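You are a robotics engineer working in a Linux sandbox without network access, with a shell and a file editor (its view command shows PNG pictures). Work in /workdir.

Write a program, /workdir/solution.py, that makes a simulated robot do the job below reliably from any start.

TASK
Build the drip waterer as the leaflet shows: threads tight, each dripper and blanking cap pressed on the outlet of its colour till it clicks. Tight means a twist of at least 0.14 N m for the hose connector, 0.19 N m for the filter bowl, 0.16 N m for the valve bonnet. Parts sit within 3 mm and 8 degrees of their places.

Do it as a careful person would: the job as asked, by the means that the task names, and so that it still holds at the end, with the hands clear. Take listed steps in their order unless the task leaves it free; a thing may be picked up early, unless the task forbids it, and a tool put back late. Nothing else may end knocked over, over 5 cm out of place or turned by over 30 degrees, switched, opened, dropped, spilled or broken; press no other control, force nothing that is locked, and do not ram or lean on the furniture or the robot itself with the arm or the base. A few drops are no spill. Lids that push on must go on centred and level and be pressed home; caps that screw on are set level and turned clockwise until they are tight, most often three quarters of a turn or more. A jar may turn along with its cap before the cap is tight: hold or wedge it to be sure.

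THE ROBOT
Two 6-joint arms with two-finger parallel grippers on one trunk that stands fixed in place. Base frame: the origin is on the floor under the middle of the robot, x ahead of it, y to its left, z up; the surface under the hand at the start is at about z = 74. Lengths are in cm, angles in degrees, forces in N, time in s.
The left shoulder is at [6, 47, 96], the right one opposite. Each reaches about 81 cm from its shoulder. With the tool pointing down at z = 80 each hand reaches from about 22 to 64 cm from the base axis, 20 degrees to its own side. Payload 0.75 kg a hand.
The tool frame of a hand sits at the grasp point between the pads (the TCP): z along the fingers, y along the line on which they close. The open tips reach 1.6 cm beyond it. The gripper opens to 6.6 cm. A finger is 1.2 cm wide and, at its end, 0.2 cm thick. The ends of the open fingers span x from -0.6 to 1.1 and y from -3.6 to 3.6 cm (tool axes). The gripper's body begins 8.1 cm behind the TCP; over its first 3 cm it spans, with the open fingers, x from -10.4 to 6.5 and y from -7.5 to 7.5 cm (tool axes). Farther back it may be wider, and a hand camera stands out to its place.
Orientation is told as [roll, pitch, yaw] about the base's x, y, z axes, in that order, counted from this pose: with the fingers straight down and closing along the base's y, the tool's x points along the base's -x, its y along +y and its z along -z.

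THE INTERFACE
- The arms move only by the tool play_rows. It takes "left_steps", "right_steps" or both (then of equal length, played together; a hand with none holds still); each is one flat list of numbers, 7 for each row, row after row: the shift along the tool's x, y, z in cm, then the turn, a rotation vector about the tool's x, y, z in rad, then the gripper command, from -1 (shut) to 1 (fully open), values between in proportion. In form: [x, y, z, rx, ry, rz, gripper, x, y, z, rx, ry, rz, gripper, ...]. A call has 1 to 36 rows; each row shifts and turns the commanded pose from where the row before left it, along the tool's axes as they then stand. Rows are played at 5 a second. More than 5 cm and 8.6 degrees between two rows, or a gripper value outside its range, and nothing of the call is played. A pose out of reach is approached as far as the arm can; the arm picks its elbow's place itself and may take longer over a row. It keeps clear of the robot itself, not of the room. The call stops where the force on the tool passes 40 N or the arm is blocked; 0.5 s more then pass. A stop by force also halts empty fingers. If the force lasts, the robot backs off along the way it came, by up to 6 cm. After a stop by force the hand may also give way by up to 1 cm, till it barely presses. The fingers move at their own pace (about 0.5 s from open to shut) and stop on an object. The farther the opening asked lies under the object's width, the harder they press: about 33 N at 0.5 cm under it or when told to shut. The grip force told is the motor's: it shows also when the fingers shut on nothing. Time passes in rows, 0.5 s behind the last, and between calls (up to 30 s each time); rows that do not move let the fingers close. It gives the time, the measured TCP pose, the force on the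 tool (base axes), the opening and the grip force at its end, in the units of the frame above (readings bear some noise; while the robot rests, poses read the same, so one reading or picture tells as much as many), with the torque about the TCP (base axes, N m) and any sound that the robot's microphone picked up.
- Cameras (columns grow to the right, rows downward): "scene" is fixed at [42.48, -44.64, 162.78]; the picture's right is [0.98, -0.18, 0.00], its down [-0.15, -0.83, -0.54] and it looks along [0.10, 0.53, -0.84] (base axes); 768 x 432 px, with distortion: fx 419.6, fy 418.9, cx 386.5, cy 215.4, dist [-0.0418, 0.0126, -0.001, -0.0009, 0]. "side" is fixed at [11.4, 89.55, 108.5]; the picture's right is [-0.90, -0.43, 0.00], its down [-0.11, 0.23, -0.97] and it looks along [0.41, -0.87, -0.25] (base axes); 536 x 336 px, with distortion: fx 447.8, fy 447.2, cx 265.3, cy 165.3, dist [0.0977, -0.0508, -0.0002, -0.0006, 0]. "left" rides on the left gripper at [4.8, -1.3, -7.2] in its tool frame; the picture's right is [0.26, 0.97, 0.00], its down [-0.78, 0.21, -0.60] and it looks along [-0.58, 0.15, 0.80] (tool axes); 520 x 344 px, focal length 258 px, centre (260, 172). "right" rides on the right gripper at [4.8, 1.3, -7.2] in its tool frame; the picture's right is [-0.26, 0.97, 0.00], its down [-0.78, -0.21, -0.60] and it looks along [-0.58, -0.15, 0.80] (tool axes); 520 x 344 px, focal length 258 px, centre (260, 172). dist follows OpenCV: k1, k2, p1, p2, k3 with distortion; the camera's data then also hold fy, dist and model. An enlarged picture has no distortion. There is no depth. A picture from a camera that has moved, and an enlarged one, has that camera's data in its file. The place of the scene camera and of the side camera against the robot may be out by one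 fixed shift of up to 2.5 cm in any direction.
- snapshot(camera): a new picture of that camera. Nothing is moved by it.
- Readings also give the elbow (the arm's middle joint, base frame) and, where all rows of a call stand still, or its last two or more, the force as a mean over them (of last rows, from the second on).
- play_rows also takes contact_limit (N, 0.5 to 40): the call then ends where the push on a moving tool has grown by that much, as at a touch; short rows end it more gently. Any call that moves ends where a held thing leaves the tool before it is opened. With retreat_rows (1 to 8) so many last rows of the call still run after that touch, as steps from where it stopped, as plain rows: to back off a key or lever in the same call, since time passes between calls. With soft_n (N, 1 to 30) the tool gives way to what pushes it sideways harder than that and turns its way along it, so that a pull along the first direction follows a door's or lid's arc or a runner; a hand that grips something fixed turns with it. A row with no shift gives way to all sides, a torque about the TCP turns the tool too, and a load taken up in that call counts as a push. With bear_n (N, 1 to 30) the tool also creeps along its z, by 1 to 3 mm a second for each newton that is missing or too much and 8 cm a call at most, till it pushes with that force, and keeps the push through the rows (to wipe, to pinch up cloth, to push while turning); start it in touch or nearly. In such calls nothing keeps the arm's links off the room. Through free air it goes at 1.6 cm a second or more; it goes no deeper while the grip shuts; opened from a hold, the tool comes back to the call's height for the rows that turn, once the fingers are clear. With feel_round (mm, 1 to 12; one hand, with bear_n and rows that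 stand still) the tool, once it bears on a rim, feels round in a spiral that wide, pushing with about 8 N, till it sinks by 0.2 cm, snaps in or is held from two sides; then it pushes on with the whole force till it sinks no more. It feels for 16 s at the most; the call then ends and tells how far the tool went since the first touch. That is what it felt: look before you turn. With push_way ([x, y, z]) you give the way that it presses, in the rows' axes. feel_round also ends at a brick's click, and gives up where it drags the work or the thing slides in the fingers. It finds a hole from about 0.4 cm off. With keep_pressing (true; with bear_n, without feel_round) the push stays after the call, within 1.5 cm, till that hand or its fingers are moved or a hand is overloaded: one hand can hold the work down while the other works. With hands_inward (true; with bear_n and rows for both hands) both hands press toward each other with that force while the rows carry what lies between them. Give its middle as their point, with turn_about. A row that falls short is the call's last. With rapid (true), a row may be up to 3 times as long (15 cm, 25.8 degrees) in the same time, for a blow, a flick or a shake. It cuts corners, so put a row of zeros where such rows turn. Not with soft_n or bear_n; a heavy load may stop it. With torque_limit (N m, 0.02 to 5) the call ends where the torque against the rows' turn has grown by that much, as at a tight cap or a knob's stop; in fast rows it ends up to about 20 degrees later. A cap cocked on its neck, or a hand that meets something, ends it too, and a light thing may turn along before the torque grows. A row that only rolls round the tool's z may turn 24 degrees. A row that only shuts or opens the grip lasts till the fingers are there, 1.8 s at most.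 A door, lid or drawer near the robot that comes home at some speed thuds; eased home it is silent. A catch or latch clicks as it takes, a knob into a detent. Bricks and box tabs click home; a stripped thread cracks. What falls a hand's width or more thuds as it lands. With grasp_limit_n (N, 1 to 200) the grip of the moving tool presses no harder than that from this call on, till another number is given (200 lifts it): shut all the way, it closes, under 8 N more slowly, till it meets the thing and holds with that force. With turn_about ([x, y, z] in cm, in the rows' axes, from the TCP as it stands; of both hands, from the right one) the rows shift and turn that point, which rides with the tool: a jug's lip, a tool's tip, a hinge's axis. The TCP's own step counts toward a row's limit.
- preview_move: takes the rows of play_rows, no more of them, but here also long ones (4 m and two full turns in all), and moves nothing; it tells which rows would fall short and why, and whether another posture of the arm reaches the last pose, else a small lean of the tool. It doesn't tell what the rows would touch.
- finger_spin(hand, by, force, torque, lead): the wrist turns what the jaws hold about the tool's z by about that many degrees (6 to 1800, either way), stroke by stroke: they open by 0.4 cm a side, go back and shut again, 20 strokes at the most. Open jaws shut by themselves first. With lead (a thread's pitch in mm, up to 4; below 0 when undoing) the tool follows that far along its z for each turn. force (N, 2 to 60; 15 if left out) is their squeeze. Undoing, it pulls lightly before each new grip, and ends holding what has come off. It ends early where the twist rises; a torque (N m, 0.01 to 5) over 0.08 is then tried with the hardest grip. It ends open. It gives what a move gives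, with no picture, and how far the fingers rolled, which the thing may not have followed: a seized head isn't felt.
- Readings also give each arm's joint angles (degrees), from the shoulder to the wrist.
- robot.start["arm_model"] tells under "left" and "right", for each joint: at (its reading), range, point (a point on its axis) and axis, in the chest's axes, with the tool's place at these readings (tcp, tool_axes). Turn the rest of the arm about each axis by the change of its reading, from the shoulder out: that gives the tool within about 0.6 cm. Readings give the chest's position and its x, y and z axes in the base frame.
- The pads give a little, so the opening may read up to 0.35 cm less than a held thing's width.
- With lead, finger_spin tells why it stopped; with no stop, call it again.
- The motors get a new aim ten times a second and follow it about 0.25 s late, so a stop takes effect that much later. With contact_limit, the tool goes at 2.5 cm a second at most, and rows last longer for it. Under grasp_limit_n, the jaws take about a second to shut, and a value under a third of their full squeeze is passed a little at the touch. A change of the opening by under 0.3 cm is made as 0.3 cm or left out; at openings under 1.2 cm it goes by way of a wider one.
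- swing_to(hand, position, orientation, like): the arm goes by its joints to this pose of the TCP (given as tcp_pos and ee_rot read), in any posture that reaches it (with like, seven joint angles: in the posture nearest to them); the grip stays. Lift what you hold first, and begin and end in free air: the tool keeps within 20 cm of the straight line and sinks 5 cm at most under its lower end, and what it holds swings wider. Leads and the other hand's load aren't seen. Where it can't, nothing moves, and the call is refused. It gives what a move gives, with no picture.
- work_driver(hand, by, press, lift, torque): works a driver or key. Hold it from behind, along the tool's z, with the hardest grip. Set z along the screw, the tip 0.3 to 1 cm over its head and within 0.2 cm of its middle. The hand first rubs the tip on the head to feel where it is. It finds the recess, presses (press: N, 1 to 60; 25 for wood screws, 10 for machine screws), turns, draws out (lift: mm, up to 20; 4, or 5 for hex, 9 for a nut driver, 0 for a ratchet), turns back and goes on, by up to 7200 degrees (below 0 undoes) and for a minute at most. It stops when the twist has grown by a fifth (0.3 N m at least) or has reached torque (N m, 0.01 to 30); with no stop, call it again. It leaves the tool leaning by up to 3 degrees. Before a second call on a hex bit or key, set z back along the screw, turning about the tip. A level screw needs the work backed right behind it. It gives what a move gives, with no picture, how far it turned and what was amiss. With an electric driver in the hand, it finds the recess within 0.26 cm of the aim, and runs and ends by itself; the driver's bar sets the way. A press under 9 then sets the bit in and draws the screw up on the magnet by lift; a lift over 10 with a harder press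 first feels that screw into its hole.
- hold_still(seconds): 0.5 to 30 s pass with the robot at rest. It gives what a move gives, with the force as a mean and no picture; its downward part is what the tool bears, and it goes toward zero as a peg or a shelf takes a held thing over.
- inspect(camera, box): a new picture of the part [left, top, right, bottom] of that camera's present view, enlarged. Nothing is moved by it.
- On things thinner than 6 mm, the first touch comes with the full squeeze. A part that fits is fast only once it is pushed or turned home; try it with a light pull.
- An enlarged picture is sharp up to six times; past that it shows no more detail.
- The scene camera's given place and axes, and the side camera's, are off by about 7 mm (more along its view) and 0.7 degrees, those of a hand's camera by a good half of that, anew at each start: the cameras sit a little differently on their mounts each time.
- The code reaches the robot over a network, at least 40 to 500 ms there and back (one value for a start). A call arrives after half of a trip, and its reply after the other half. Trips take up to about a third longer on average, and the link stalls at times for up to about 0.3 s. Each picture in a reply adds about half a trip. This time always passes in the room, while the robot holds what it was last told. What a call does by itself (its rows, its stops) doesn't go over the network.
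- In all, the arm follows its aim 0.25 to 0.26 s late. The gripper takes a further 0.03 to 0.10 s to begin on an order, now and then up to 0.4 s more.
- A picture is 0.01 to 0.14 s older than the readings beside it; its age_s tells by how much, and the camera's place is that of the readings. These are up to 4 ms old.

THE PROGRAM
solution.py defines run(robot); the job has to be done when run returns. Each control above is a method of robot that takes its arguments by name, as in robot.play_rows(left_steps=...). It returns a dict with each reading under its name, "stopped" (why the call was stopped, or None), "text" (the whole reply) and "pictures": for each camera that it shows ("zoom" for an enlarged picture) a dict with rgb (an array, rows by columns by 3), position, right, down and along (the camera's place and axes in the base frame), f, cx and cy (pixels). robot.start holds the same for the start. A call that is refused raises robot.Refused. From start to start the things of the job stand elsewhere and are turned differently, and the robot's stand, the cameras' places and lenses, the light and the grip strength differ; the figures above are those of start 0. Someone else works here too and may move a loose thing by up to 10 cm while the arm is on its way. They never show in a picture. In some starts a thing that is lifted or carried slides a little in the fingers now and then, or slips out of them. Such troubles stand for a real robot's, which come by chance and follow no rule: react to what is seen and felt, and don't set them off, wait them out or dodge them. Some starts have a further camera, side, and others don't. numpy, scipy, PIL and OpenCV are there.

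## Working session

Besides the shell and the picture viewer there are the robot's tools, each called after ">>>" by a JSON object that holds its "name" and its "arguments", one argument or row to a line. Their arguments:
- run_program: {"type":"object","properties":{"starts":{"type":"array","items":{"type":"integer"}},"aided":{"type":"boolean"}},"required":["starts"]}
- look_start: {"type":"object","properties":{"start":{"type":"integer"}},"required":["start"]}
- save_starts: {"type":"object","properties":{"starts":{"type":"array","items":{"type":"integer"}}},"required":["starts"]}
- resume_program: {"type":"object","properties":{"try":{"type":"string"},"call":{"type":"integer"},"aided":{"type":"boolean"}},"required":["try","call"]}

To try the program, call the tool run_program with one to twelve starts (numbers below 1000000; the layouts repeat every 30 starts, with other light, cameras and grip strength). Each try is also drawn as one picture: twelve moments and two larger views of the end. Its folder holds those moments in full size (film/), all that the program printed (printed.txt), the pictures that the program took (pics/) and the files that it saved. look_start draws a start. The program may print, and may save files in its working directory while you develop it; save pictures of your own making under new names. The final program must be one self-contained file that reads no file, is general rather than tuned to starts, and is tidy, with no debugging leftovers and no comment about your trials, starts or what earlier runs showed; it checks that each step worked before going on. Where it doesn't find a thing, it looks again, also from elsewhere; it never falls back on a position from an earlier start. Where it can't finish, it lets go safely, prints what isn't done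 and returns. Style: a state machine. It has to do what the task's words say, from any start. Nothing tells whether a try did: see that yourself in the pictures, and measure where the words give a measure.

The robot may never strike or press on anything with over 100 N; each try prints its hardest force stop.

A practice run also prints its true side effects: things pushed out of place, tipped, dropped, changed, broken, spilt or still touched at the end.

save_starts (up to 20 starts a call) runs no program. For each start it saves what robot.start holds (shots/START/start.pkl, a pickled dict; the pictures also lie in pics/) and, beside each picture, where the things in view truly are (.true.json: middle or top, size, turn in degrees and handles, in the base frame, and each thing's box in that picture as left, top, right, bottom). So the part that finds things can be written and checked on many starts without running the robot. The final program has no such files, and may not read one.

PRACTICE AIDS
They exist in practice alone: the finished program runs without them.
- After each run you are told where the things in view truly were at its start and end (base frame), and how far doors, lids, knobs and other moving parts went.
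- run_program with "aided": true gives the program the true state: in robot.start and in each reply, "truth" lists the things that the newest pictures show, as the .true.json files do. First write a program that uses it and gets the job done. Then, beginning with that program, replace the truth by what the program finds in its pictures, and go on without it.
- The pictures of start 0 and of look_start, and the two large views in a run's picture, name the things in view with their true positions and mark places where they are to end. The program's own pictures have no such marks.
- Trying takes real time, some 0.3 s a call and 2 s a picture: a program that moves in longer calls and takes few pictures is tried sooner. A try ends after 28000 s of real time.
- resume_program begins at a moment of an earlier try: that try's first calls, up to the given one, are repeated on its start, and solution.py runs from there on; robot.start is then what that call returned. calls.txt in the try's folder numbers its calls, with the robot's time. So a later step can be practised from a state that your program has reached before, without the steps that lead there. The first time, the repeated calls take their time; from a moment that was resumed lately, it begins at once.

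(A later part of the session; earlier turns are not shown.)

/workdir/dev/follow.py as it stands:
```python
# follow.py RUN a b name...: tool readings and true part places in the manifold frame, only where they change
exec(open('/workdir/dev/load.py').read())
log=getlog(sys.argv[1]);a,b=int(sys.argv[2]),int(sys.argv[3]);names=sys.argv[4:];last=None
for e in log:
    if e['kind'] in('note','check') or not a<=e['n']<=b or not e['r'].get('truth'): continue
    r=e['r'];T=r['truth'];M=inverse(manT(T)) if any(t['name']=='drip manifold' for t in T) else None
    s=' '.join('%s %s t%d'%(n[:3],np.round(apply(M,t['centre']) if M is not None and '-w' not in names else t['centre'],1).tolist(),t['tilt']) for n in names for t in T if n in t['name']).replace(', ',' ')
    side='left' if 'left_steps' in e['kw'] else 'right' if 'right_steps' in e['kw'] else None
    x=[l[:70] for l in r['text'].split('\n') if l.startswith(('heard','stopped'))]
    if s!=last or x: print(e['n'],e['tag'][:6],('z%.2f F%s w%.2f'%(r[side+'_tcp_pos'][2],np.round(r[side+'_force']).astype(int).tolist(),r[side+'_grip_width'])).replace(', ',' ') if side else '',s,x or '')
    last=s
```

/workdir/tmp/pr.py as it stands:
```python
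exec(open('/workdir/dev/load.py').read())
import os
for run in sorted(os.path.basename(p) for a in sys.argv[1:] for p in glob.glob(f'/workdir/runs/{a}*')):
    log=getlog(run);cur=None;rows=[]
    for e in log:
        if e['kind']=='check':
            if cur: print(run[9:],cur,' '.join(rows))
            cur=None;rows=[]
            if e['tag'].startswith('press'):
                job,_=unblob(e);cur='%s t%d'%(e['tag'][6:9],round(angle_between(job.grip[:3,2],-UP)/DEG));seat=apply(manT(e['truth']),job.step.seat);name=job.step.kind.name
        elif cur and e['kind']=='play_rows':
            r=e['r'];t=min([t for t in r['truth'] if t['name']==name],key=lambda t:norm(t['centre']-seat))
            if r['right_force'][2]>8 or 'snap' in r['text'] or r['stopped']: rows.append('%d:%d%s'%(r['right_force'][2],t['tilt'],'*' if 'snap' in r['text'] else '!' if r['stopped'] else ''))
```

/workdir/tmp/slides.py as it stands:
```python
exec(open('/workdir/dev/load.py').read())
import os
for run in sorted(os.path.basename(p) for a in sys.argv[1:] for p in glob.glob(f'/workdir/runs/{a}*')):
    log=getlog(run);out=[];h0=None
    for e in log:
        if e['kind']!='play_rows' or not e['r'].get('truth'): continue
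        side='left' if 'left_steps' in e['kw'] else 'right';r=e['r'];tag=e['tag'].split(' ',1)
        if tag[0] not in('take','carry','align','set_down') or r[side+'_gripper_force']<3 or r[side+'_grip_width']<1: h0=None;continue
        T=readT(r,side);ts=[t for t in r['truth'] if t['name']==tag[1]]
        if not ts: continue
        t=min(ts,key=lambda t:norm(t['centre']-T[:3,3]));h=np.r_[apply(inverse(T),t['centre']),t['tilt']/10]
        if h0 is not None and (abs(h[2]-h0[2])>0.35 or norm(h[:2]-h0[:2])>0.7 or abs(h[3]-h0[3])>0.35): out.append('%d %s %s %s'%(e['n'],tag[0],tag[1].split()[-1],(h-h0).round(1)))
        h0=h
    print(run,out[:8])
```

>>> {"name": "run_program", "arguments": {
  "starts": [37,12,13,15,16,17,18,21,24,34],
  "aided": true
}}

```text
start 37: the program ran to its end; ended at 1240 s after 801 calls; force stops 0; side effects: none; picture: runs/025_start37/film.png
truly, at the start (base frame, cm): drip manifold middle [59.4, 11.0, 77.5], turned -85.0 degrees; filter screen middle [47.9, 38.2, 76.6], turned -81.0 degrees; valve piston middle [69.2, 33.4, 75.7], turned -81.0 degrees; valve spring middle [62.6, 41.4, 75.0], turned -111.0 degrees; filter bowl middle [38.8, 49.5, 77.1], turned -53.0 degrees; valve bonnet middle [46.2, 53.9, 76.5], turned -65.0 degrees; hose connector middle [57.8, 32.7, 76.1], turned -87.0 degrees; blue dripper middle [71.7, -16.4, 75.5], turned -59.0 degrees; yellow dripper middle [41.4, -8.7, 75.5], turned -74.0 degrees; green dripper middle [61.8, -26.9, 75.5], turned -92.0 degrees; red dripper middle [62.3, -20.0, 75.5], turned -111.0 degrees; blanking cap middle [49.5, -14.1, 74.9], turned -74.0 degrees; blanking cap middle [52.7, -23.4, 74.9], turned -122.0 degrees
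truly, at the end (base frame, cm): drip manifold middle [44.8, 6.2, 77.5], turned -76.0 degrees; filter screen middle [42.8, 13.9, 82.4], turned -108.0 degrees; valve piston middle [44.4, 7.4, 81.5], turned -144.0 degrees; valve spring middle [44.4, 7.3, 83.2], turned -167.0 degrees; filter bowl middle [42.8, 14.0, 82.9], turned -109.0 degrees; valve bonnet middle [44.5, 7.4, 82.4], turned -130.0 degrees; hose connector middle [41.1, 20.5, 82.0], turned -132.0 degrees; blue dripper middle [71.7, -16.4, 75.5], turned -59.0 degrees; yellow dripper middle [50.8, -6.9, 81.4], turned -78.0 degrees; green dripper middle [44.6, -3.7, 81.4], turned -44.0 degrees; red dripper middle [45.8, -8.2, 81.4], turned -72.0 degrees; blanking cap middle [49.5, -14.1, 74.9], turned -74.0 degrees; blanking cap middle [52.7, -23.4, 74.9], turned -122.0 degrees
797 !! survey blue dripper GiveUp parts can't be found
Not finished: parts can't be found. Not done: blue dripper, blanking cap, blanking cap.
left: 3 {'states': 109, 'surveys': 6, 'moves': 1, 'approaches': 17, 'pulls': 1}

start 12: the program ran to its end; ended at 1559 s after 993 calls; force stops 0; side effects: none; picture: runs/025_start12/film.png
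truly, at the start (base frame, cm): drip manifold middle [52.3, 8.5, 77.5], turned -80.0 degrees; filter screen middle [44.2, 40.4, 76.6], turned -91.0 degrees; valve piston middle [60.8, 38.7, 75.7], turned -105.0 degrees; valve spring middle [54.7, 41.7, 75.0], turned -122.0 degrees; filter bowl middle [47.0, 50.1, 77.1], turned -51.0 degrees; valve bonnet middle [64.5, 49.2, 76.5], turned -120.0 degrees; hose connector middle [56.8, 33.1, 76.1], turned -75.0 degrees; blue dripper middle [58.5, -21.9, 75.5], turned -90.0 degrees; yellow dripper middle [37.5, -11.5, 75.5], turned -110.0 degrees; green dripper middle [44.1, -22.2, 75.5], turned -122.0 degrees; red dripper middle [53.6, -21.0, 75.5], turned -105.0 degrees; blanking cap middle [58.5, -13.0, 74.9], turned -111.0 degrees; blanking cap middle [68.7, -28.6, 74.9], turned -91.0 degrees
truly, at the end (base frame, cm): drip manifold middle [44.7, 7.8, 77.5], turned -72.0 degrees; filter screen middle [42.2, 15.4, 82.4], turned -119.0 degrees; valve piston middle [44.3, 9.0, 81.5], turned -58.0 degrees; filter bowl middle [42.2, 15.4, 82.9], turned -91.0 degrees; valve bonnet middle [44.3, 9.0, 82.4], turned -178.0 degrees; hose connector middle [40.1, 21.9, 82.0], turned -116.0 degrees; blue dripper middle [48.7, 3.9, 81.4], turned -26.0 degrees; yellow dripper middle [51.6, -4.9, 81.4], turned -114.0 degrees; green dripper middle [45.2, -2.1, 81.4], turned -106.0 degrees; red dripper middle [46.6, -6.5, 81.4], turned -83.0 degrees; blanking cap middle [43.8, 2.3, 80.7], turned -61.0 degrees; blanking cap middle [50.1, -0.5, 80.7], turned -70.0 degrees
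left: 0 {'states': 117, 'surveys': 2, 'pulls': 1, 'approaches': 15}

start 13: the program ran to its end; ended at 1701 s after 1035 calls; force stops 0; side effects: none; picture: runs/025_start13/film.png
truly, at the start (base frame, cm): drip manifold middle [54.6, 17.1, 77.5], turned -85.0 degrees; filter screen middle [51.0, 52.5, 76.6], turned -62.0 degrees; valve piston middle [67.2, 43.9, 75.7], turned -102.0 degrees; valve spring middle [63.2, 44.7, 75.0], turned -85.0 degrees; filter bowl middle [43.4, 53.4, 77.1], turned -126.0 degrees; valve bonnet middle [64.2, 52.2, 76.5], turned -66.0 degrees; hose connector middle [53.2, 43.1, 76.1], turned -83.0 degrees; blue dripper middle [59.3, -16.0, 75.5], turned -77.0 degrees; yellow dripper middle [39.2, 0.3, 75.5], turned -106.0 degrees; green dripper middle [40.3, -12.0, 75.5], turned -62.0 degrees; red dripper middle [46.3, -4.0, 75.5], turned -84.0 degrees; blanking cap middle [53.7, -4.1, 74.9], turned -57.0 degrees; blanking cap middle [53.3, -23.1, 74.9], turned -57.0 degrees
truly, at the end (base frame, cm): drip manifold middle [43.7, 9.1, 77.5], turned -77.0 degrees; filter screen middle [41.9, 16.9, 82.4], turned -106.0 degrees; valve piston middle [43.5, 10.3, 81.5], turned -142.0 degrees; valve spring middle [43.4, 10.2, 83.2], turned -129.0 degrees; filter bowl middle [42.0, 16.9, 82.9], turned -166.0 degrees; valve bonnet middle [43.5, 10.3, 82.4], turned -121.0 degrees; hose connector middle [40.4, 23.6, 82.0], turned -120.0 degrees; blue dripper middle [47.4, 4.8, 81.4], turned -55.0 degrees; yellow dripper middle [49.4, -4.1, 81.4], turned -120.0 degrees; green dripper middle [43.3, -0.8, 81.4], turned -56.0 degrees; red dripper middle [44.4, -5.3, 81.4], turned -82.0 degrees; blanking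 cap middle [48.4, 0.3, 80.7], turned -60.0 degrees; blanking cap middle [42.3, 3.7, 80.7], turned -52.0 degrees
left: 0 {'states': 133, 'surveys': 4, 'moves': 3, 'approaches': 20, 'pulls': 1}

start 15: the program ran to its end; ended at 1628 s after 1070 calls; force stops 0; side effects: none; picture: runs/025_start15/film.png
truly, at the start (base frame, cm): drip manifold middle [51.7, 8.0, 77.5], turned -70.0 degrees; filter screen middle [53.2, 32.0, 76.6], turned -104.0 degrees; valve piston middle [59.1, 37.7, 75.7], turned -93.0 degrees; valve spring middle [63.2, 41.0, 75.0], turned -66.0 degrees; filter bowl middle [41.8, 49.7, 77.1], turned -125.0 degrees; valve bonnet middle [66.4, 47.7, 76.5], turned -73.0 degrees; hose connector middle [49.3, 37.4, 76.1], turned -115.0 degrees; blue dripper middle [61.9, -16.9, 75.5], turned -81.0 degrees; yellow dripper middle [52.0, -18.5, 75.5], turned -93.0 degrees; green dripper middle [52.6, -29.7, 75.5], turned -101.0 degrees; red dripper middle [57.6, -27.3, 75.5], turned -94.0 degrees; blanking cap middle [56.6, -15.1, 74.9], turned -88.0 degrees; blanking cap middle [48.0, -22.5, 74.9], turned -74.0 degrees
truly, at the end (base frame, cm): drip manifold middle [44.3, 5.7, 77.5], turned -63.0 degrees; filter screen middle [40.6, 12.8, 82.4], turned -129.0 degrees; valve piston middle [43.7, 6.7, 81.5], turned -146.0 degrees; valve spring middle [43.8, 6.8, 83.2], turned -115.0 degrees; filter bowl middle [40.6, 12.8, 82.9], turned -176.0 degrees; valve bonnet middle [43.7, 6.7, 82.4], turned -140.0 degrees; hose connector middle [37.5, 18.8, 82.0], turned -152.0 degrees; blue dripper middle [48.9, 2.4, 81.4], turned -52.0 degrees; yellow dripper middle [53.1, -5.8, 81.4], turned -84.0 degrees; green dripper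 middle [46.4, -4.0, 81.4], turned -74.0 degrees; red dripper middle [48.5, -8.1, 81.4], turned -61.0 degrees; blanking cap middle [51.0, -1.7, 80.7], turned -72.0 degrees; blanking cap middle [44.3, 0.0, 80.7], turned -48.0 degrees
left: 0 {'states': 122, 'surveys': 2, 'pulls': 1, 'approaches': 16}

start 16: the program ran to its end; ended at 1677 s after 923 calls; force stops 0; side effects: none; picture: runs/025_start16/film.png
truly, at the start (base frame, cm): drip manifold middle [52.5, 12.0, 77.5], turned -92.0 degrees; filter screen middle [39.2, 32.2, 76.6], turned -59.0 degrees; valve piston middle [65.4, 34.6, 75.7], turned -55.0 degrees; valve spring middle [56.2, 43.8, 75.0], turned -52.0 degrees; filter bowl middle [43.4, 38.3, 77.1], turned -82.0 degrees; valve bonnet middle [47.7, 50.5, 76.5], turned -122.0 degrees; hose connector middle [57.1, 36.7, 76.1], turned -94.0 degrees; blue dripper middle [50.5, -10.4, 75.5], turned -89.0 degrees; yellow dripper middle [37.5, -7.3, 75.5], turned -118.0 degrees; green dripper middle [40.1, -18.2, 75.5], turned -61.0 degrees; red dripper middle [59.4, -10.7, 75.5], turned -78.0 degrees; blanking cap middle [56.8, -18.1, 74.9], turned -59.0 degrees; blanking cap middle [59.9, -24.8, 74.9], turned -104.0 degrees
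truly, at the end (base frame, cm): drip manifold middle [44.6, 8.4, 77.5], turned -87.0 degrees; filter screen middle [44.1, 16.4, 82.4], turned -112.0 degrees; valve piston middle [44.5, 9.5, 81.5], turned -95.0 degrees; valve spring middle [44.5, 9.4, 83.2], turned -64.0 degrees; filter bowl middle [44.2, 16.4, 82.9], turned -117.0 degrees; valve bonnet middle [44.5, 9.6, 82.4], turned 179.0 degrees; hose connector middle [43.8, 23.2, 82.0], turned -169.0 degrees; blue dripper middle [47.5, 3.5, 81.4], turned -98.0 degrees; yellow dripper middle [47.9, -5.7, 81.4], turned -73.0 degrees; green dripper middle [42.5, -1.3, 81.4], turned -49.0 degrees; red dripper middle [42.7, -5.9, 81.4], turned -58.0 degrees; blanking cap middle [42.3, 3.3, 80.7], turned -35.0 degrees; blanking cap middle [47.7, -1.1, 80.7], turned -49.0 degrees
left: 0 {'states': 112, 'surveys': 1, 'moves': 1, 'approaches': 14, 'pulls': 1}

start 17: the program ran to its end; ended at 1407 s after 900 calls; force stops 0; side effects: none; picture: runs/025_start17/film.png
truly, at the start (base frame, cm): drip manifold middle [56.7, 9.6, 77.5], turned -98.0 degrees; filter screen middle [41.5, 40.7, 76.6], turned -101.0 degrees; valve piston middle [63.8, 38.2, 75.7], turned -125.0 degrees; valve spring middle [53.3, 39.7, 75.0], turned -115.0 degrees; filter bowl middle [41.6, 52.0, 77.1], turned -104.0 degrees; valve bonnet middle [49.8, 50.8, 76.5], turned -111.0 degrees; hose connector middle [41.0, 25.7, 76.1], turned -92.0 degrees; blue dripper middle [62.9, -12.8, 75.5], turned -78.0 degrees; yellow dripper middle [52.0, -17.6, 75.5], turned -128.0 degrees; green dripper middle [60.2, -24.9, 75.5], turned -91.0 degrees; red dripper middle [39.1, -11.5, 75.5], turned -93.0 degrees; blanking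 cap middle [46.3, -16.0, 74.9], turned -113.0 degrees; blanking cap middle [69.3, -18.1, 74.9], turned -85.0 degrees
truly, at the end (base frame, cm): drip manifold middle [43.4, 10.0, 77.5], turned -86.0 degrees; filter screen middle [42.8, 18.0, 82.4], turned -127.0 degrees; valve piston middle [43.3, 11.2, 81.5], turned -141.0 degrees; valve spring middle [43.4, 11.1, 83.2], turned -153.0 degrees; filter bowl middle [42.8, 18.0, 82.9], turned -138.0 degrees; valve bonnet middle [43.3, 11.2, 82.4], turned -164.0 degrees; hose connector middle [42.4, 24.8, 82.0], turned -116.0 degrees; blue dripper middle [46.3, 5.2, 81.4], turned -49.0 degrees; yellow dripper middle [46.9, -4.0, 81.4], turned -115.0 degrees; green dripper middle [41.4, 0.3, 81.4], turned -42.0 degrees; red dripper middle [41.7, -4.3, 81.4], turned -89.0 degrees; blanking cap middle [41.1, 4.9, 80.7], turned -92.0 degrees; blanking cap middle [46.6, 0.6, 80.7], turned -94.0 degrees
left: 0 {'states': 105, 'surveys': 1, 'moves': 1, 'approaches': 13, 'pulls': 1}

start 18: the program ran to its end; ended at 913 s after 511 calls; force stops 0; side effects: dw spring is still touched; picture: runs/025_start18/film.png
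truly, at the start (base frame, cm): drip manifold middle [60.8, 17.0, 77.5], turned -66.0 degrees; filter screen middle [56.8, 57.4, 76.6], turned -88.0 degrees; valve piston middle [57.8, 38.8, 75.7], turned -62.0 degrees; valve spring middle [49.3, 44.3, 75.0], turned -58.0 degrees; filter bowl middle [38.5, 61.6, 77.1], turned -54.0 degrees; valve bonnet middle [67.7, 57.4, 76.5], turned -95.0 degrees; hose connector middle [54.9, 44.1, 76.1], turned -98.0 degrees; blue dripper middle [63.5, -10.0, 75.5], turned -63.0 degrees; yellow dripper middle [38.1, 4.8, 75.5], turned -82.0 degrees; green dripper middle [40.7, -9.4, 75.5], turned -122.0 degrees; red dripper middle [51.3, -14.5, 75.5], turned -98.0 degrees; blanking cap middle [56.1, -5.4, 74.9], turned -70.0 degrees; blanking cap middle [55.1, -22.7, 74.9], turned -65.0 degrees
truly, at the end (base frame, cm): drip manifold middle [46.0, 5.2, 77.5], turned -54.0 degrees; filter screen middle [41.4, 11.7, 82.4], turned -144.0 degrees; valve piston middle [45.3, 6.2, 81.5], turned -32.0 degrees; valve spring middle [45.4, 6.3, 84.5], turned -112.0 degrees; filter bowl middle [41.4, 11.7, 82.9], turned -128.0 degrees; valve bonnet middle [67.7, 57.4, 76.5], turned -95.0 degrees; hose connector middle [54.9, 44.1, 76.1], turned -98.0 degrees; blue dripper middle [63.5, -10.0, 75.5], turned -63.0 degrees; yellow dripper middle [35.1, -4.2, 75.5], turned -85.0 degrees; green dripper middle [40.7, -9.4, 75.5], turned -122.0 degrees; red dripper middle [44.9, -20.0, 75.5], turned -99.0 degrees; blanking cap middle [58.7, -30.3, 74.9], turned -89.0 degrees; blanking cap middle [55.1, -22.7, 74.9], turned -65.0 degrees
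509 !! set_down valve spring GiveUp there is no room to set down the valve spring
Not finished: there is no room to set down the valve spring. Not done: valve spring, valve bonnet, hose connector, blue dripper, yellow dripper, green dripper, red dripper, blanking cap, blanking cap.
511 !! set_down valve spring GiveUp there is no room to set down the valve spring
left: 9 {'states': 58, 'surveys': 2, 'moves': 3, 'approaches': 8, 'pulls': 3}

start 21: the program ran to its end; ended at 1954 s after 1194 calls; force stops 0; side effects: none; picture: runs/025_start21/film.png
truly, at the start (base frame, cm): drip manifold middle [58.1, 10.0, 77.5], turned -96.0 degrees; filter screen middle [57.0, 41.5, 76.6], turned -105.0 degrees; valve piston middle [67.6, 34.0, 75.7], turned -108.0 degrees; valve spring middle [59.5, 30.8, 75.0], turned -109.0 degrees; filter bowl middle [54.4, 49.4, 77.1], turned -71.0 degrees; valve bonnet middle [76.9, 52.4, 76.5], turned -111.0 degrees; hose connector middle [44.2, 32.2, 76.1], turned -77.0 degrees; blue dripper middle [49.6, -18.3, 75.5], turned -83.0 degrees; yellow dripper middle [57.2, -16.1, 75.5], turned -96.0 degrees; green dripper middle [48.3, -24.9, 75.5], turned -111.0 degrees; red dripper middle [64.4, -23.5, 75.5], turned -101.0 degrees; blanking cap middle [61.6, -17.3, 74.9], turned -116.0 degrees; blanking cap middle [57.7, -23.0, 74.9], turned -65.0 degrees
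truly, at the end (base frame, cm): drip manifold middle [46.0, 8.5, 77.5], turned -86.0 degrees; filter screen middle [45.4, 16.4, 82.4], turned -133.0 degrees; valve piston middle [45.9, 9.7, 81.5], turned -85.0 degrees; valve spring middle [45.9, 9.6, 83.2], turned -56.0 degrees; filter bowl middle [45.4, 16.5, 82.9], turned -103.0 degrees; valve bonnet middle [45.9, 9.7, 82.4], turned 158.0 degrees; hose connector middle [44.9, 23.3, 82.0], turned -120.0 degrees; blue dripper middle [48.9, 3.7, 81.4], turned -86.0 degrees; yellow dripper middle [49.6, -5.5, 81.4], turned -69.0 degrees; green dripper middle [44.1, -1.3, 81.4], turned -85.0 degrees; red dripper middle [44.4, -5.9, 81.4], turned -54.0 degrees; blanking cap middle [49.3, -0.9, 80.7], turned -94.0 degrees; blanking cap middle [43.8, 3.3, 80.7], turned -38.0 degrees
474 !! align valve spring Obstructed out of reach
left: 0 {'states': 135, 'surveys': 2, 'pulls': 1, 'approaches': 17, 'bumps': 1, 'lost': 1}

start 24: the program ran to its end; ended at 1659 s after 985 calls; force stops 0; side effects: none; picture: runs/025_start24/film.png
truly, at the start (base frame, cm): drip manifold middle [54.7, 12.6, 77.5], turned -115.0 degrees; filter screen middle [44.4, 35.8, 76.6], turned -109.0 degrees; valve piston middle [63.3, 34.5, 75.7], turned -72.0 degrees; valve spring middle [68.4, 34.2, 75.0], turned -106.0 degrees; filter bowl middle [63.9, 42.4, 77.1], turned -104.0 degrees; valve bonnet middle [54.3, 48.4, 76.5], turned -65.0 degrees; hose connector middle [56.5, 35.6, 76.1], turned -72.0 degrees; blue dripper middle [54.9, -19.7, 75.5], turned -79.0 degrees; yellow dripper middle [37.3, -8.5, 75.5], turned -92.0 degrees; green dripper middle [47.6, -18.0, 75.5], turned -113.0 degrees; red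 dripper middle [61.2, -10.7, 75.5], turned -64.0 degrees; blanking cap middle [66.5, -9.5, 74.9], turned -124.0 degrees; blanking cap middle [56.6, -31.7, 74.9], turned -51.0 degrees
truly, at the end (base frame, cm): drip manifold middle [45.0, 10.2, 77.5], turned -110.0 degrees; filter screen middle [47.7, 17.7, 82.4], turned -125.0 degrees; valve piston middle [45.4, 11.4, 81.5], turned -111.0 degrees; valve spring middle [45.4, 11.4, 83.2], turned -153.0 degrees; filter bowl middle [47.8, 17.7, 82.9], turned -128.0 degrees; valve bonnet middle [45.4, 11.4, 82.4], turned -131.0 degrees; hose connector middle [50.1, 24.1, 82.0], turned -142.0 degrees; blue dripper middle [45.7, 4.6, 81.4], turned -56.0 degrees; yellow dripper middle [42.5, -4.0, 81.4], turned -113.0 degrees; green dripper middle [39.2, 2.1, 81.4], turned -84.0 degrees; red dripper middle [37.6, -2.2, 81.4], turned -43.0 degrees; blanking cap middle [44.1, 0.3, 80.7], turned -85.0 degrees; blanking cap middle [40.8, 6.4, 80.7], turned -13.0 degrees
881 !! take blanking cap Obstructed out of reach
906 !! take blanking cap Obstructed out of reach
left: 0 {'states': 115, 'surveys': 2, 'pulls': 1, 'approaches': 15, 'bumps': 2}

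start 34: the program ran to its end; ended at 1380 s after 899 calls; force stops 0; side effects: none; picture: runs/025_start34/film.png
truly, at the start (base frame, cm): drip manifold middle [59.9, 9.1, 77.5], turned -74.0 degrees; filter screen middle [62.4, 46.7, 76.6], turned -93.0 degrees; valve piston middle [56.1, 38.1, 75.7], turned -85.0 degrees; valve spring middle [46.0, 38.5, 75.0], turned -56.0 degrees; filter bowl middle [41.8, 47.8, 77.1], turned -120.0 degrees; valve bonnet middle [55.8, 53.3, 76.5], turned -102.0 degrees; hose connector middle [56.4, 32.2, 76.1], turned -80.0 degrees; blue dripper middle [50.7, -19.0, 75.5], turned -91.0 degrees; yellow dripper middle [41.2, -16.7, 75.5], turned -83.0 degrees; green dripper middle [49.7, -29.5, 75.5], turned -108.0 degrees; red dripper middle [45.6, -11.6, 75.5], turned -89.0 degrees; blanking cap middle [50.6, -14.4, 74.9], turned -102.0 degrees; blanking cap middle [67.0, -28.0, 74.9], turned -95.0 degrees
truly, at the end (base frame, cm): drip manifold middle [43.8, 6.5, 77.5], turned -62.0 degrees; filter screen middle [40.0, 13.5, 82.4], turned -138.0 degrees; valve piston middle [43.3, 7.5, 81.5], turned -71.0 degrees; valve spring middle [43.2, 7.5, 83.2], turned -90.0 degrees; filter bowl middle [40.0, 13.6, 82.9], turned -155.0 degrees; valve bonnet middle [43.2, 7.6, 82.4], turned -164.0 degrees; hose connector middle [36.8, 19.5, 82.0], turned -130.0 degrees; blue dripper middle [48.5, 3.4, 81.4], turned -83.0 degrees; yellow dripper middle [52.9, -4.7, 81.4], turned -83.0 degrees; green dripper middle [46.1, -3.2, 81.4], turned -82.0 degrees; red dripper middle [48.3, -7.2, 81.4], turned -96.0 degrees; blanking cap middle [43.9, 0.9, 80.7], turned -128.0 degrees; blanking cap middle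 [50.7, -0.7, 80.7], turned -51.0 degrees
left: 0 {'states': 105, 'surveys': 1, 'moves': 1, 'approaches': 13, 'pulls': 1}
```

```bash
cd /workdir; cat > dev/tr.sh <<'E'
#!/bin/bash
# tr.sh RUN first_call last_call [width]
awk -v a=$2 -v b=$3 '$2>=a && $2<=b' /workdir/runs/$1/trace.txt | sed -E 's/ +/ /g; s/^ ?[0-9]+ //; s/\[ /[/g; s/ \]/]/g' | cut -c1-${4:-170}
E
chmod +x dev/tr.sh; echo 37; dev/tr.sh 025_start37 725 760; echo 18; dev/tr.sh 025_start18 455 511 220; echo 21; dev/tr.sh 025_start21 440 500 220; echo 24; dev/tr.sh 025_start24 865 935; grep -h "approach > choose" runs/025*/trace.txt | sed -E 's/ +/ /g' | tr '\n' ';'
```

```text
37
729 align > insert foot [0.05 -0.14 1.54] inhand [-0.12 -0.04 0.32] [1.2 -0.2] F [0. 2. 3.] s0.90 m98/120 set1:0.05 s0.87 m84/98
743 insert > press comb5 [-0.15 0.03 1.54]>[-0.02 -0.09 0.68] s0.86 m44/52
758 press > check set3:0.07 F14/5 F18/0 F20/4*
760 check > choose seen [-0.04 0.12 -0.15] m118/156 s0.85
760 choose > approach blue dripper -> seat tilt 44 az 0 at [71.7 -16.4]
18
459 align > insert foot [-0.23 0.03 1.66] inhand [-0.06 -0.06 0.07] [0.4 -0.3] F [-0. 2. 2.] s0.76 m36/41 set5:0.18 s0.80 m40/43 set5:0.13 s0.81 m45/47 set4:0.01 s0.74 m44/47
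469 insert > check comb2 [-0.22 0.06 1.66]>[-0.08 -0.06 0.81] s0.61 s0.69 m42/45
471 check > choose seen [-0.02 0.04 0.06] m61/63 s0.62
471 choose > approach valve spring -> seat tilt 0 az 0 at [49.31 44.46]
479 approach > take s0.84
486 take > carry w 1.40 held-plan [0.02 -0. 0.08] set3:0.05
489 carry > align 
507 align > set_down foot [0.21 0.06 3.44] inhand [0.21 -0.2 1.96] [5.8 0.8] F [-4. 6. 1.] s0.74 m24/28 set4:0.07 s0.75 m23/28 set3:0.05 s0.80 m26/29 set3:0.03 s0.67 s0.77 m23/26
509 !! set_down valve spring GiveUp there is no room to set down the valve spring
511 !! set_down valve spring GiveUp there is no room to set down the valve spring
21
445 approach > take s0.70
456 take > carry w 1.33 held-plan [-0.03 0. 0.18] set6:0.09
459 carry > align 
474 !! align valve spring Obstructed out of reach
475 after_bump > set_down s0.68 s0.59 m62/97 set4:0.08 s0.68 m54/71 set2:0.05 s0.67 s0.81 m56/74
488 set_down > choose s0.35 s0.85 s0.62 s0.74 set2:0.27
488 choose > approach valve spring -> seat tilt 0 az 0 at [54.67 35.79]
496 approach > take s0.83
24
865 check > choose seen [-0.08 0.03 -0.09] m96/106 s0.91
865 choose > approach blanking cap -> seat tilt 38 az 0 at [66.12 -8.9]
873 approach > take s0.86
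881 !! take blanking cap Obstructed out of reach
883 after_bump > relocate set4:0.03
893 relocate > choose M [44.77 10.84] -109.4 lack -2.1 m100/193 m132/213 m146/193
893 choose > approach blanking cap -> seat tilt 38 az 0 at [66.12 -8.9]
900 approach > take s0.82
906 !! take blanking cap Obstructed out of reach
908 after_bump > relocate set4:0.10
918 relocate > choose M [44.76 10.87] -109.4 lack -2.1 m106/194 m135/214 m143/191
918 choose > approach blanking cap -> seat tilt 38 az 0 at [66.12 -8.9]
925 approach > take s0.91
 251 175 approach > choose s0.00; 612 367 approach > choose ; 711 434 approach > choose s0.40;1428 868 approach > choose s0.00; 671 454 approach > choose s0.00; 477 291 approach > choose s0.04; 168 114 approach > choose s0.00; 422 256 approach > choose s0.13;1182 765 approach > choose ;1195 773 approach > choose ;1207 781 approach > choose ;1219 789 approach > choose ;1232 797 approach > choose ;
```

```bash
cd /workdir && python3 tmp/pr.py 025 | awk '{n=NF-3; printf "%s %s %s n%d %s %s; ", $1,$2,$3,n,$(NF-1),$NF} END {print ""}' | fold -w 220; python3 tmp/slides.py 025; grep -c "insert > align" runs/025*/trace.txt | tr '\n' ' '
```

```text
12 blu t26 n4 16:1 14:1*; 12 gre t8 n5 21:1 25:0*; 12 red t0 n1 t0 12:0*; 12 yel t14 n6 17:5 22:1*; 12 bla t14 n4 17:6 25:1*; 12 bla t26 n4 15:3 20:0*; 13 blu t26 n4 19:2 18:0*; 13 gre t8 n2 12:1 16:0*; 13 red t0 n2 8:1 
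18:0*; 13 yel t8 n0 yel t8; 13 bla t14 n5 19:5 25:0*; 13 bla t14 n3 11:3 11:0*; 15 blu t26 n5 21:4 23:1*; 15 gre t8 n4 15:0 17:0*; 15 red t0 n3 14:0 17:0*; 15 yel t14 n4 15:3 21:0*; 15 bla t8 n4 11:1 17:1*; 15 bla t20 n5
 21:5 23:0*; 16 blu t26 n7 24:1 27:0*; 16 gre t8 n2 13:1 15:0*; 16 red t20 n3 18:1 16:0*; 16 yel t8 n4 16:1 22:0*; 16 bla t14 n5 21:2 25:0*; 16 bla t14 n5 22:1 26:0*; 17 blu t26 n3 18:4 15:0*; 17 gre t14 n4 15:0 14:0*; 1
7 red t0 n4 20:1 18:1*; 17 yel t8 n4 20:4 20:2*; 17 bla t14 n6 23:5 29:2*; 17 bla t38 n2 11:1 15:0*; 21 blu t26 n6 18:1 24:1*; 21 gre t8 n1 t8 13:0*; 21 yel t8 n7 26:4 32:0*; 21 red t20 n5 20:0 23:0*; 21 bla t14 n2 11:1 
15:0*; 21 bla t20 n2 10:1 16:0*; 24 blu t26 n1 t26 12:0*; 24 gre t8 n4 17:1 19:0*; 24 yel t0 n3 14:1 19:1*; 24 red t26 n3 18:1 17:0*; 24 bla t20 n3 12:2 10:0*; 24 bla t38 n5 20:5 21:1*; 34 blu t20 n4 17:1 21:0*; 34 gre t
8 n5 14:3 17:0*; 34 red t0 n4 21:1 22:1*; 34 yel t14 n5 19:4 19:0*; 34 bla t8 n4 13:1 13:0*; 34 bla t20 n2 8:1 12:0*; 37 gre t20 n5 23:3 24:0*; 37 yel t8 n6 17:4 17:0*; 37 red t20 n5 18:1 20:1*; 
025_start12 ['677 carry dripper [-0.   0.1 -0.5  0. ]']
025_start13 ['223 carry screen [-0.4 -1.  -0.1  0. ]', '274 carry bowl [-0.3 -1.1 -0.1  0.1]', '456 carry spring [-0.7 -0.7  0.   0.1]', '498 carry bonnet [-0.7 -1.  -0.1  0.1]', '568 carry connector [-0.5 -0.6 -0.1  0.1]']
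025_start15 []
025_start16 ['164 align screen [ 0.  -0.1  0.4  0. ]']
025_start17 []
025_start18 ['310 carry bowl [0.2 0.4 0.8 0.4]', '397 take piston [-0.  -0.1  0.   0.4]']
025_start21 ['176 align screen [-0.   0.   0.  -0.7]', '472 align spring [ 0.1  0.  -0.1  1.6]', '478 set_down spring [-0.  -0.1  0.1 -0.5]']
025_start24 ['278 carry piston [ 0.1  0.8 -0.   0. ]', '359 carry bonnet [ 0.6  0.5 -0.1  0. ]', '940 carry cap [-0.3 -0.1 -0.5 -0.1]']
025_start34 []
025_start37 ['377 carry spring [-0.2 -0.1  0.4  0.1]', '381 align spring [-0.  -0.1 -0.1  0.4]']
runs/025_start12/trace.txt:1 runs/025_start13/trace.txt:0 runs/025_start15/trace.txt:1 runs/025_start16/trace.txt:1 runs/025_start17/trace.txt:0 runs/025_start18/trace.txt:1 runs/025_start21/trace.txt:3 runs/025_start24/trace.txt:0 runs/025_start34/trace.txt:0 runs/025_start37/trace.txt:0 
```

```bash
cd /workdir && grep -h "insert > align" runs/025*/trace.txt | sed -E 's/ +/ /g' | cut -c1-140; python3 dev/follow.py 025_start18 486 509 spring; python3 dev/follow.py 025_start21 459 478 spring;  rm -f tmp/a.png; python3 dev/fits.py 025_start18 489-507 025_start21 459-474
```

```text
 621 403 insert > align foot [-0.02 -0.21 1.95] inhand [0.25 0.07 0.44] [-0.3 -0. ] F [ 2. -2. -4.] s0.71 m44/49
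 869 574 insert > align foot [0.36 0.05 1.94] inhand [-0.03 -0.1 -0.02] [1. 0.2] F [ 0. -1. -5.] s0.79 m17/20
 597 329 insert > align foot [ 0.14 -0.09 2.45] inhand [-0.06 -0.04 0.12] [0.3 0.3] F [-2. 2. -5.] s0.71 m64/77
 779 437 insert > align foot [ 0.18 -0.06 2.48] inhand [ 0.02 -0.04 0.03] [-0.8 -0.5] F [-2. 3. -6.] s0.74 m43/46
 223 154 insert > align foot [-0. 0.01 2.58] inhand [0.04 0.1 0.21] [-0.3 -0.5] F [ 0. 1. -6.] s0.77 m38/40
 254 173 insert > align foot [-0.14 -0.3 2.25] inhand [-0.32 0.05 0.28] [6.7 0.5] F [-1. 0. -5.] comb5 [-0.25 -0.07 1.71]>[0.17 0.01 0.93] s
 649 400 insert > align foot [-0. -0.04 2.23] inhand [-0.06 0.05 0.07] [ 0.1 -0.1] F [-1. -0. -6.] s0.84 m26/29
486 take v z78.97 F[7 0 -4] w1.40 spr [-29.6 25.6 3.7] t1 
487 carry  z92.74 F[-2 0 -6] w1.40 spr [-29.5 25.4 17.5] t0 
488 carry  z92.60 F[-14 16 -6] w1.40 spr [-1.2 0.5 17.3] t1 
489 carry  z86.75 F[4 -4 2] w1.40 spr [-1.1 -0.0 11.5] t1 
490 align  z86.65 F[4 -4 3] w1.40 spr [-1.1 -0.0 11.4] t1 
492 align  z85.67 F[-5 6 1] w1.40 spr [-1.3 0.8 10.4] t2 
493 align  z85.63 F[-7 7 1] w1.40 spr [-1.3 0.2 10.4] t0 
494 align  z85.82 F[-11 12 0] w1.40 spr [-1.3 0.1 10.6] t0 
495 align  z85.86 F[5 -4 3] w1.40 spr [-1.2 0.2 10.6] t1 
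497 align   spr [-1.2 0.2 10.5] t1 
498 align  z85.49 F[-10 11 -1] w1.34 spr [-1.6 0.8 10.2] t2 
499 align  z86.19 F[0 0 3] w1.34 spr [-1.1 0.2 10.9] t1 
500 align  z85.68 F[-7 8 1] w1.34 spr [-1.1 0.2 10.4] t1 
503 align  z85.75 F[-5 4 0] w1.34 spr [-1.4 0.8 10.5] t2 
504 align  z85.53 F[6 -6 3] w1.34 spr [-1.3 0.2 10.3] t1 
505 align  z85.91 F[-6 7 0] w1.34 spr [-1.2 0.2 10.6] t1 
459 carry  z87.08 F[3 -2 3] w1.33 spr [-1.0 -0.2 12.2] t0 
460 align  z87.00 F[2 -2 4] w1.33 spr [-1.0 -0.2 12.1] t0 
462 align  z85.91 F[2 -2 4] w1.33 spr [-1.2 0.1 11.0] t1 
463 align  z85.15 F[-12 11 -1] w1.33 spr [-1.3 -0.2 10.3] t1 
464 align  z85.68 F[-1 2 2] w1.33 spr [-1.0 -0.1 10.8] t0 
465 align  z85.57 F[-4 4 2] w1.33 spr [-1.3 -0.1 10.7] t0 
468 align  z85.54 F[-5 4 1] w1.33 spr [-1.2 0.1 10.7] t0 
469 align  z85.77 F[4 -3 3] w1.33 spr [-1.2 -0.2 10.9] t0 
470 align  z85.70 F[2 -3 1] w1.33 spr [-1.2 -0.2 10.8] t0 
472 align  z86.07 F[0 1 1] w1.33 spr [-2.3 -0.7 11.3] t16 
473 align  z85.59 F[-4 5 2] w1.33 spr [-2.2 -1.1 10.8] t17 
474 align  z86.05 F[-1 2 -4] w1.33 spr [-3.0 -0.9 11.3] t18 
475 after_ z93.95 F[-1 1 -5] w1.33 spr [-4.7 -2.7 19.2] t17 
476 set_do z94.05 F[0 0 -6] w1.33 spr [-4.7 -2.7 19.3] t17 
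478 set_do z93.79 F[18 -5 1] w1.33 spr [-27.3 8.7 18.9] t12 
```

View /workdir/tmp/a.png

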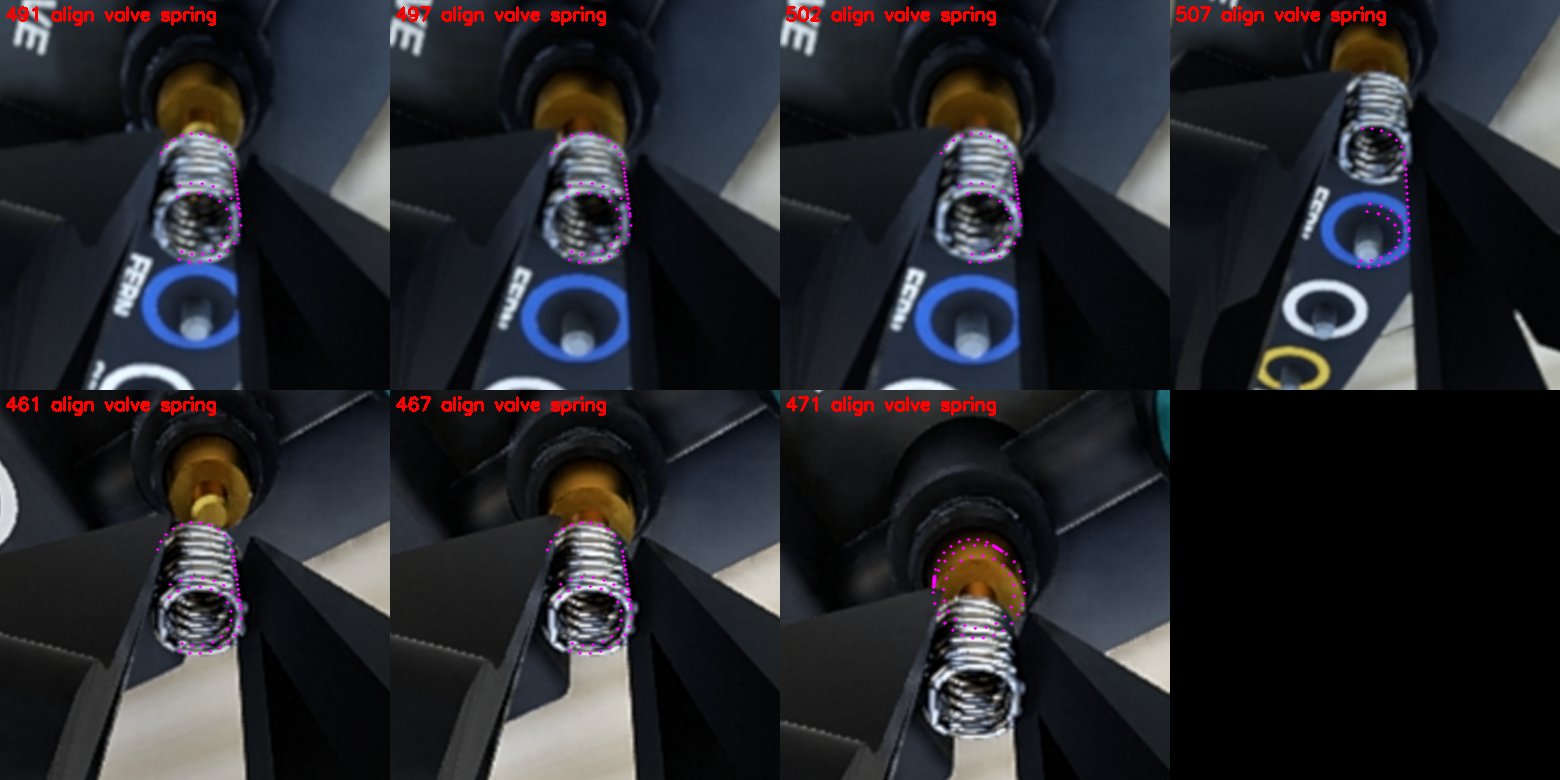

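```bash
cd /workdir && for x in "12 392 403 spring" "15 562 574 connector" "16 318 329 piston" "18 426 437 piston" "21 143 154 screen" "21 390 400 piston"; do set -- $x; echo "-- $x"; python3 dev/follow.py 025_start$1 $2 $3 $4 | grep insert | head -9 | sed 's/insert //; s/ w[0-9.]*//' | tr '\n' ';' | cut -c1-420; echo; done
```

```text
-- 12 392 403 spring
398 z85.33 F[0 -2 4] spr [-1.1 0.0 10.2] t1 ;399 z85.11 F[0 0 3] spr [-1.2 0.1 10.0] t1 ;400 z85.08 F[2 -2 4] spr [-1.1 0.0 10.0] t1 ;401 z85.08 F[2 -2 3] spr [-1.1 0.0 9.9] t1 ;403 z86.13 F[2 -2 -4] spr [-1.3 -0.1 11.0] t0 ;

-- 15 562 574 connector
567 z83.26 F[-2 2 2] con [-14.8 0.1 9.4] t0 ;568 z83.16 F[0 1 4] con [-14.8 0.1 9.3] t0 ;569 z83.03 F[0 -1 3] con [-14.6 0.2 9.1] t1 ;571 z82.88 F[-2 0 9] con [-14.7 0.1 9.0] t0 ;574 z84.39 F[0 -1 -5] con [-14.5 0.2 10.5] t1 ;

-- 16 318 329 piston
321 z83.92 F[0 0 3] pis [-1.1 0.0 8.8] t0 ;322 z83.82 F[2 -2 3] pis [-1.1 0.0 8.7] t0 ;323 z83.75 F[3 -3 2] pis [-1.0 0.0 8.6] t0 ;324 z83.70 F[1 0 6] pis [-1.1 0.0 8.6] t0 ;325 z83.67 F[3 -2 12] pis [-1.1 0.0 8.5] t0 ;328 z84.66 F[-3 2 -5] pis [-1.0 -0.1 9.5] t0 ;329 z85.05 F[-2 2 -5] pis [-0.9 0.0 9.9] t0 ;

-- 18 426 437 piston
432 z84.06 F[1 -1 2] pis [-1.2 0.0 8.9] t1 ;433 z83.89 F[4 -4 2] pis [-1.2 0.0 8.7] t1 ;434 z83.79 F[2 -2 2] pis [-1.2 0.0 8.6] t1 ;437 z85.25 F[-2 3 -6] pis [-1.1 0.0 10.1] t0 ;

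-- 21 143 154 screen
144 z85.38 F[2 -2 4] scr [-8.0 -0.2 9.9] t1 ;145 z85.34 F[2 0 4] scr [-7.9 -0.2 9.9] t1 ;146 z85.20 F[2 -2 4] scr [-7.9 -0.1 9.8] t1 ;147 z84.97 F[1 -2 4] scr [-7.9 -0.1 9.5] t1 ;148 z84.86 F[2 0 5] scr [-7.9 -0.1 9.4] t1 ;152  scr [-8.0 -0.1 9.4] t1 ;153 z85.94 F[0 0 -6] scr [-7.9 0.0 10.5] t1 ;154 z86.45 F[0 1 -6] scr [-7.9 -0.1 11.0] t1 ;

-- 21 390 400 piston
393 z83.87 F[3 -2 3] pis [-1.0 -0.1 8.8] t1 ;394 z83.79 F[0 0 3] pis [-1.0 -0.1 8.7] t1 ;395 z83.74 F[2 0 4] pis [-1.0 -0.1 8.6] t1 ;396 z83.59 F[6 -2 11] pis [-1.2 0.0 8.5] t1 ;398 z83.33 F[2 0 2] pis [-1.2 0.0 8.2] t0 ;400 z84.80 F[-1 0 -6] pis [-1.1 -0.1 9.7] t0 ;
```

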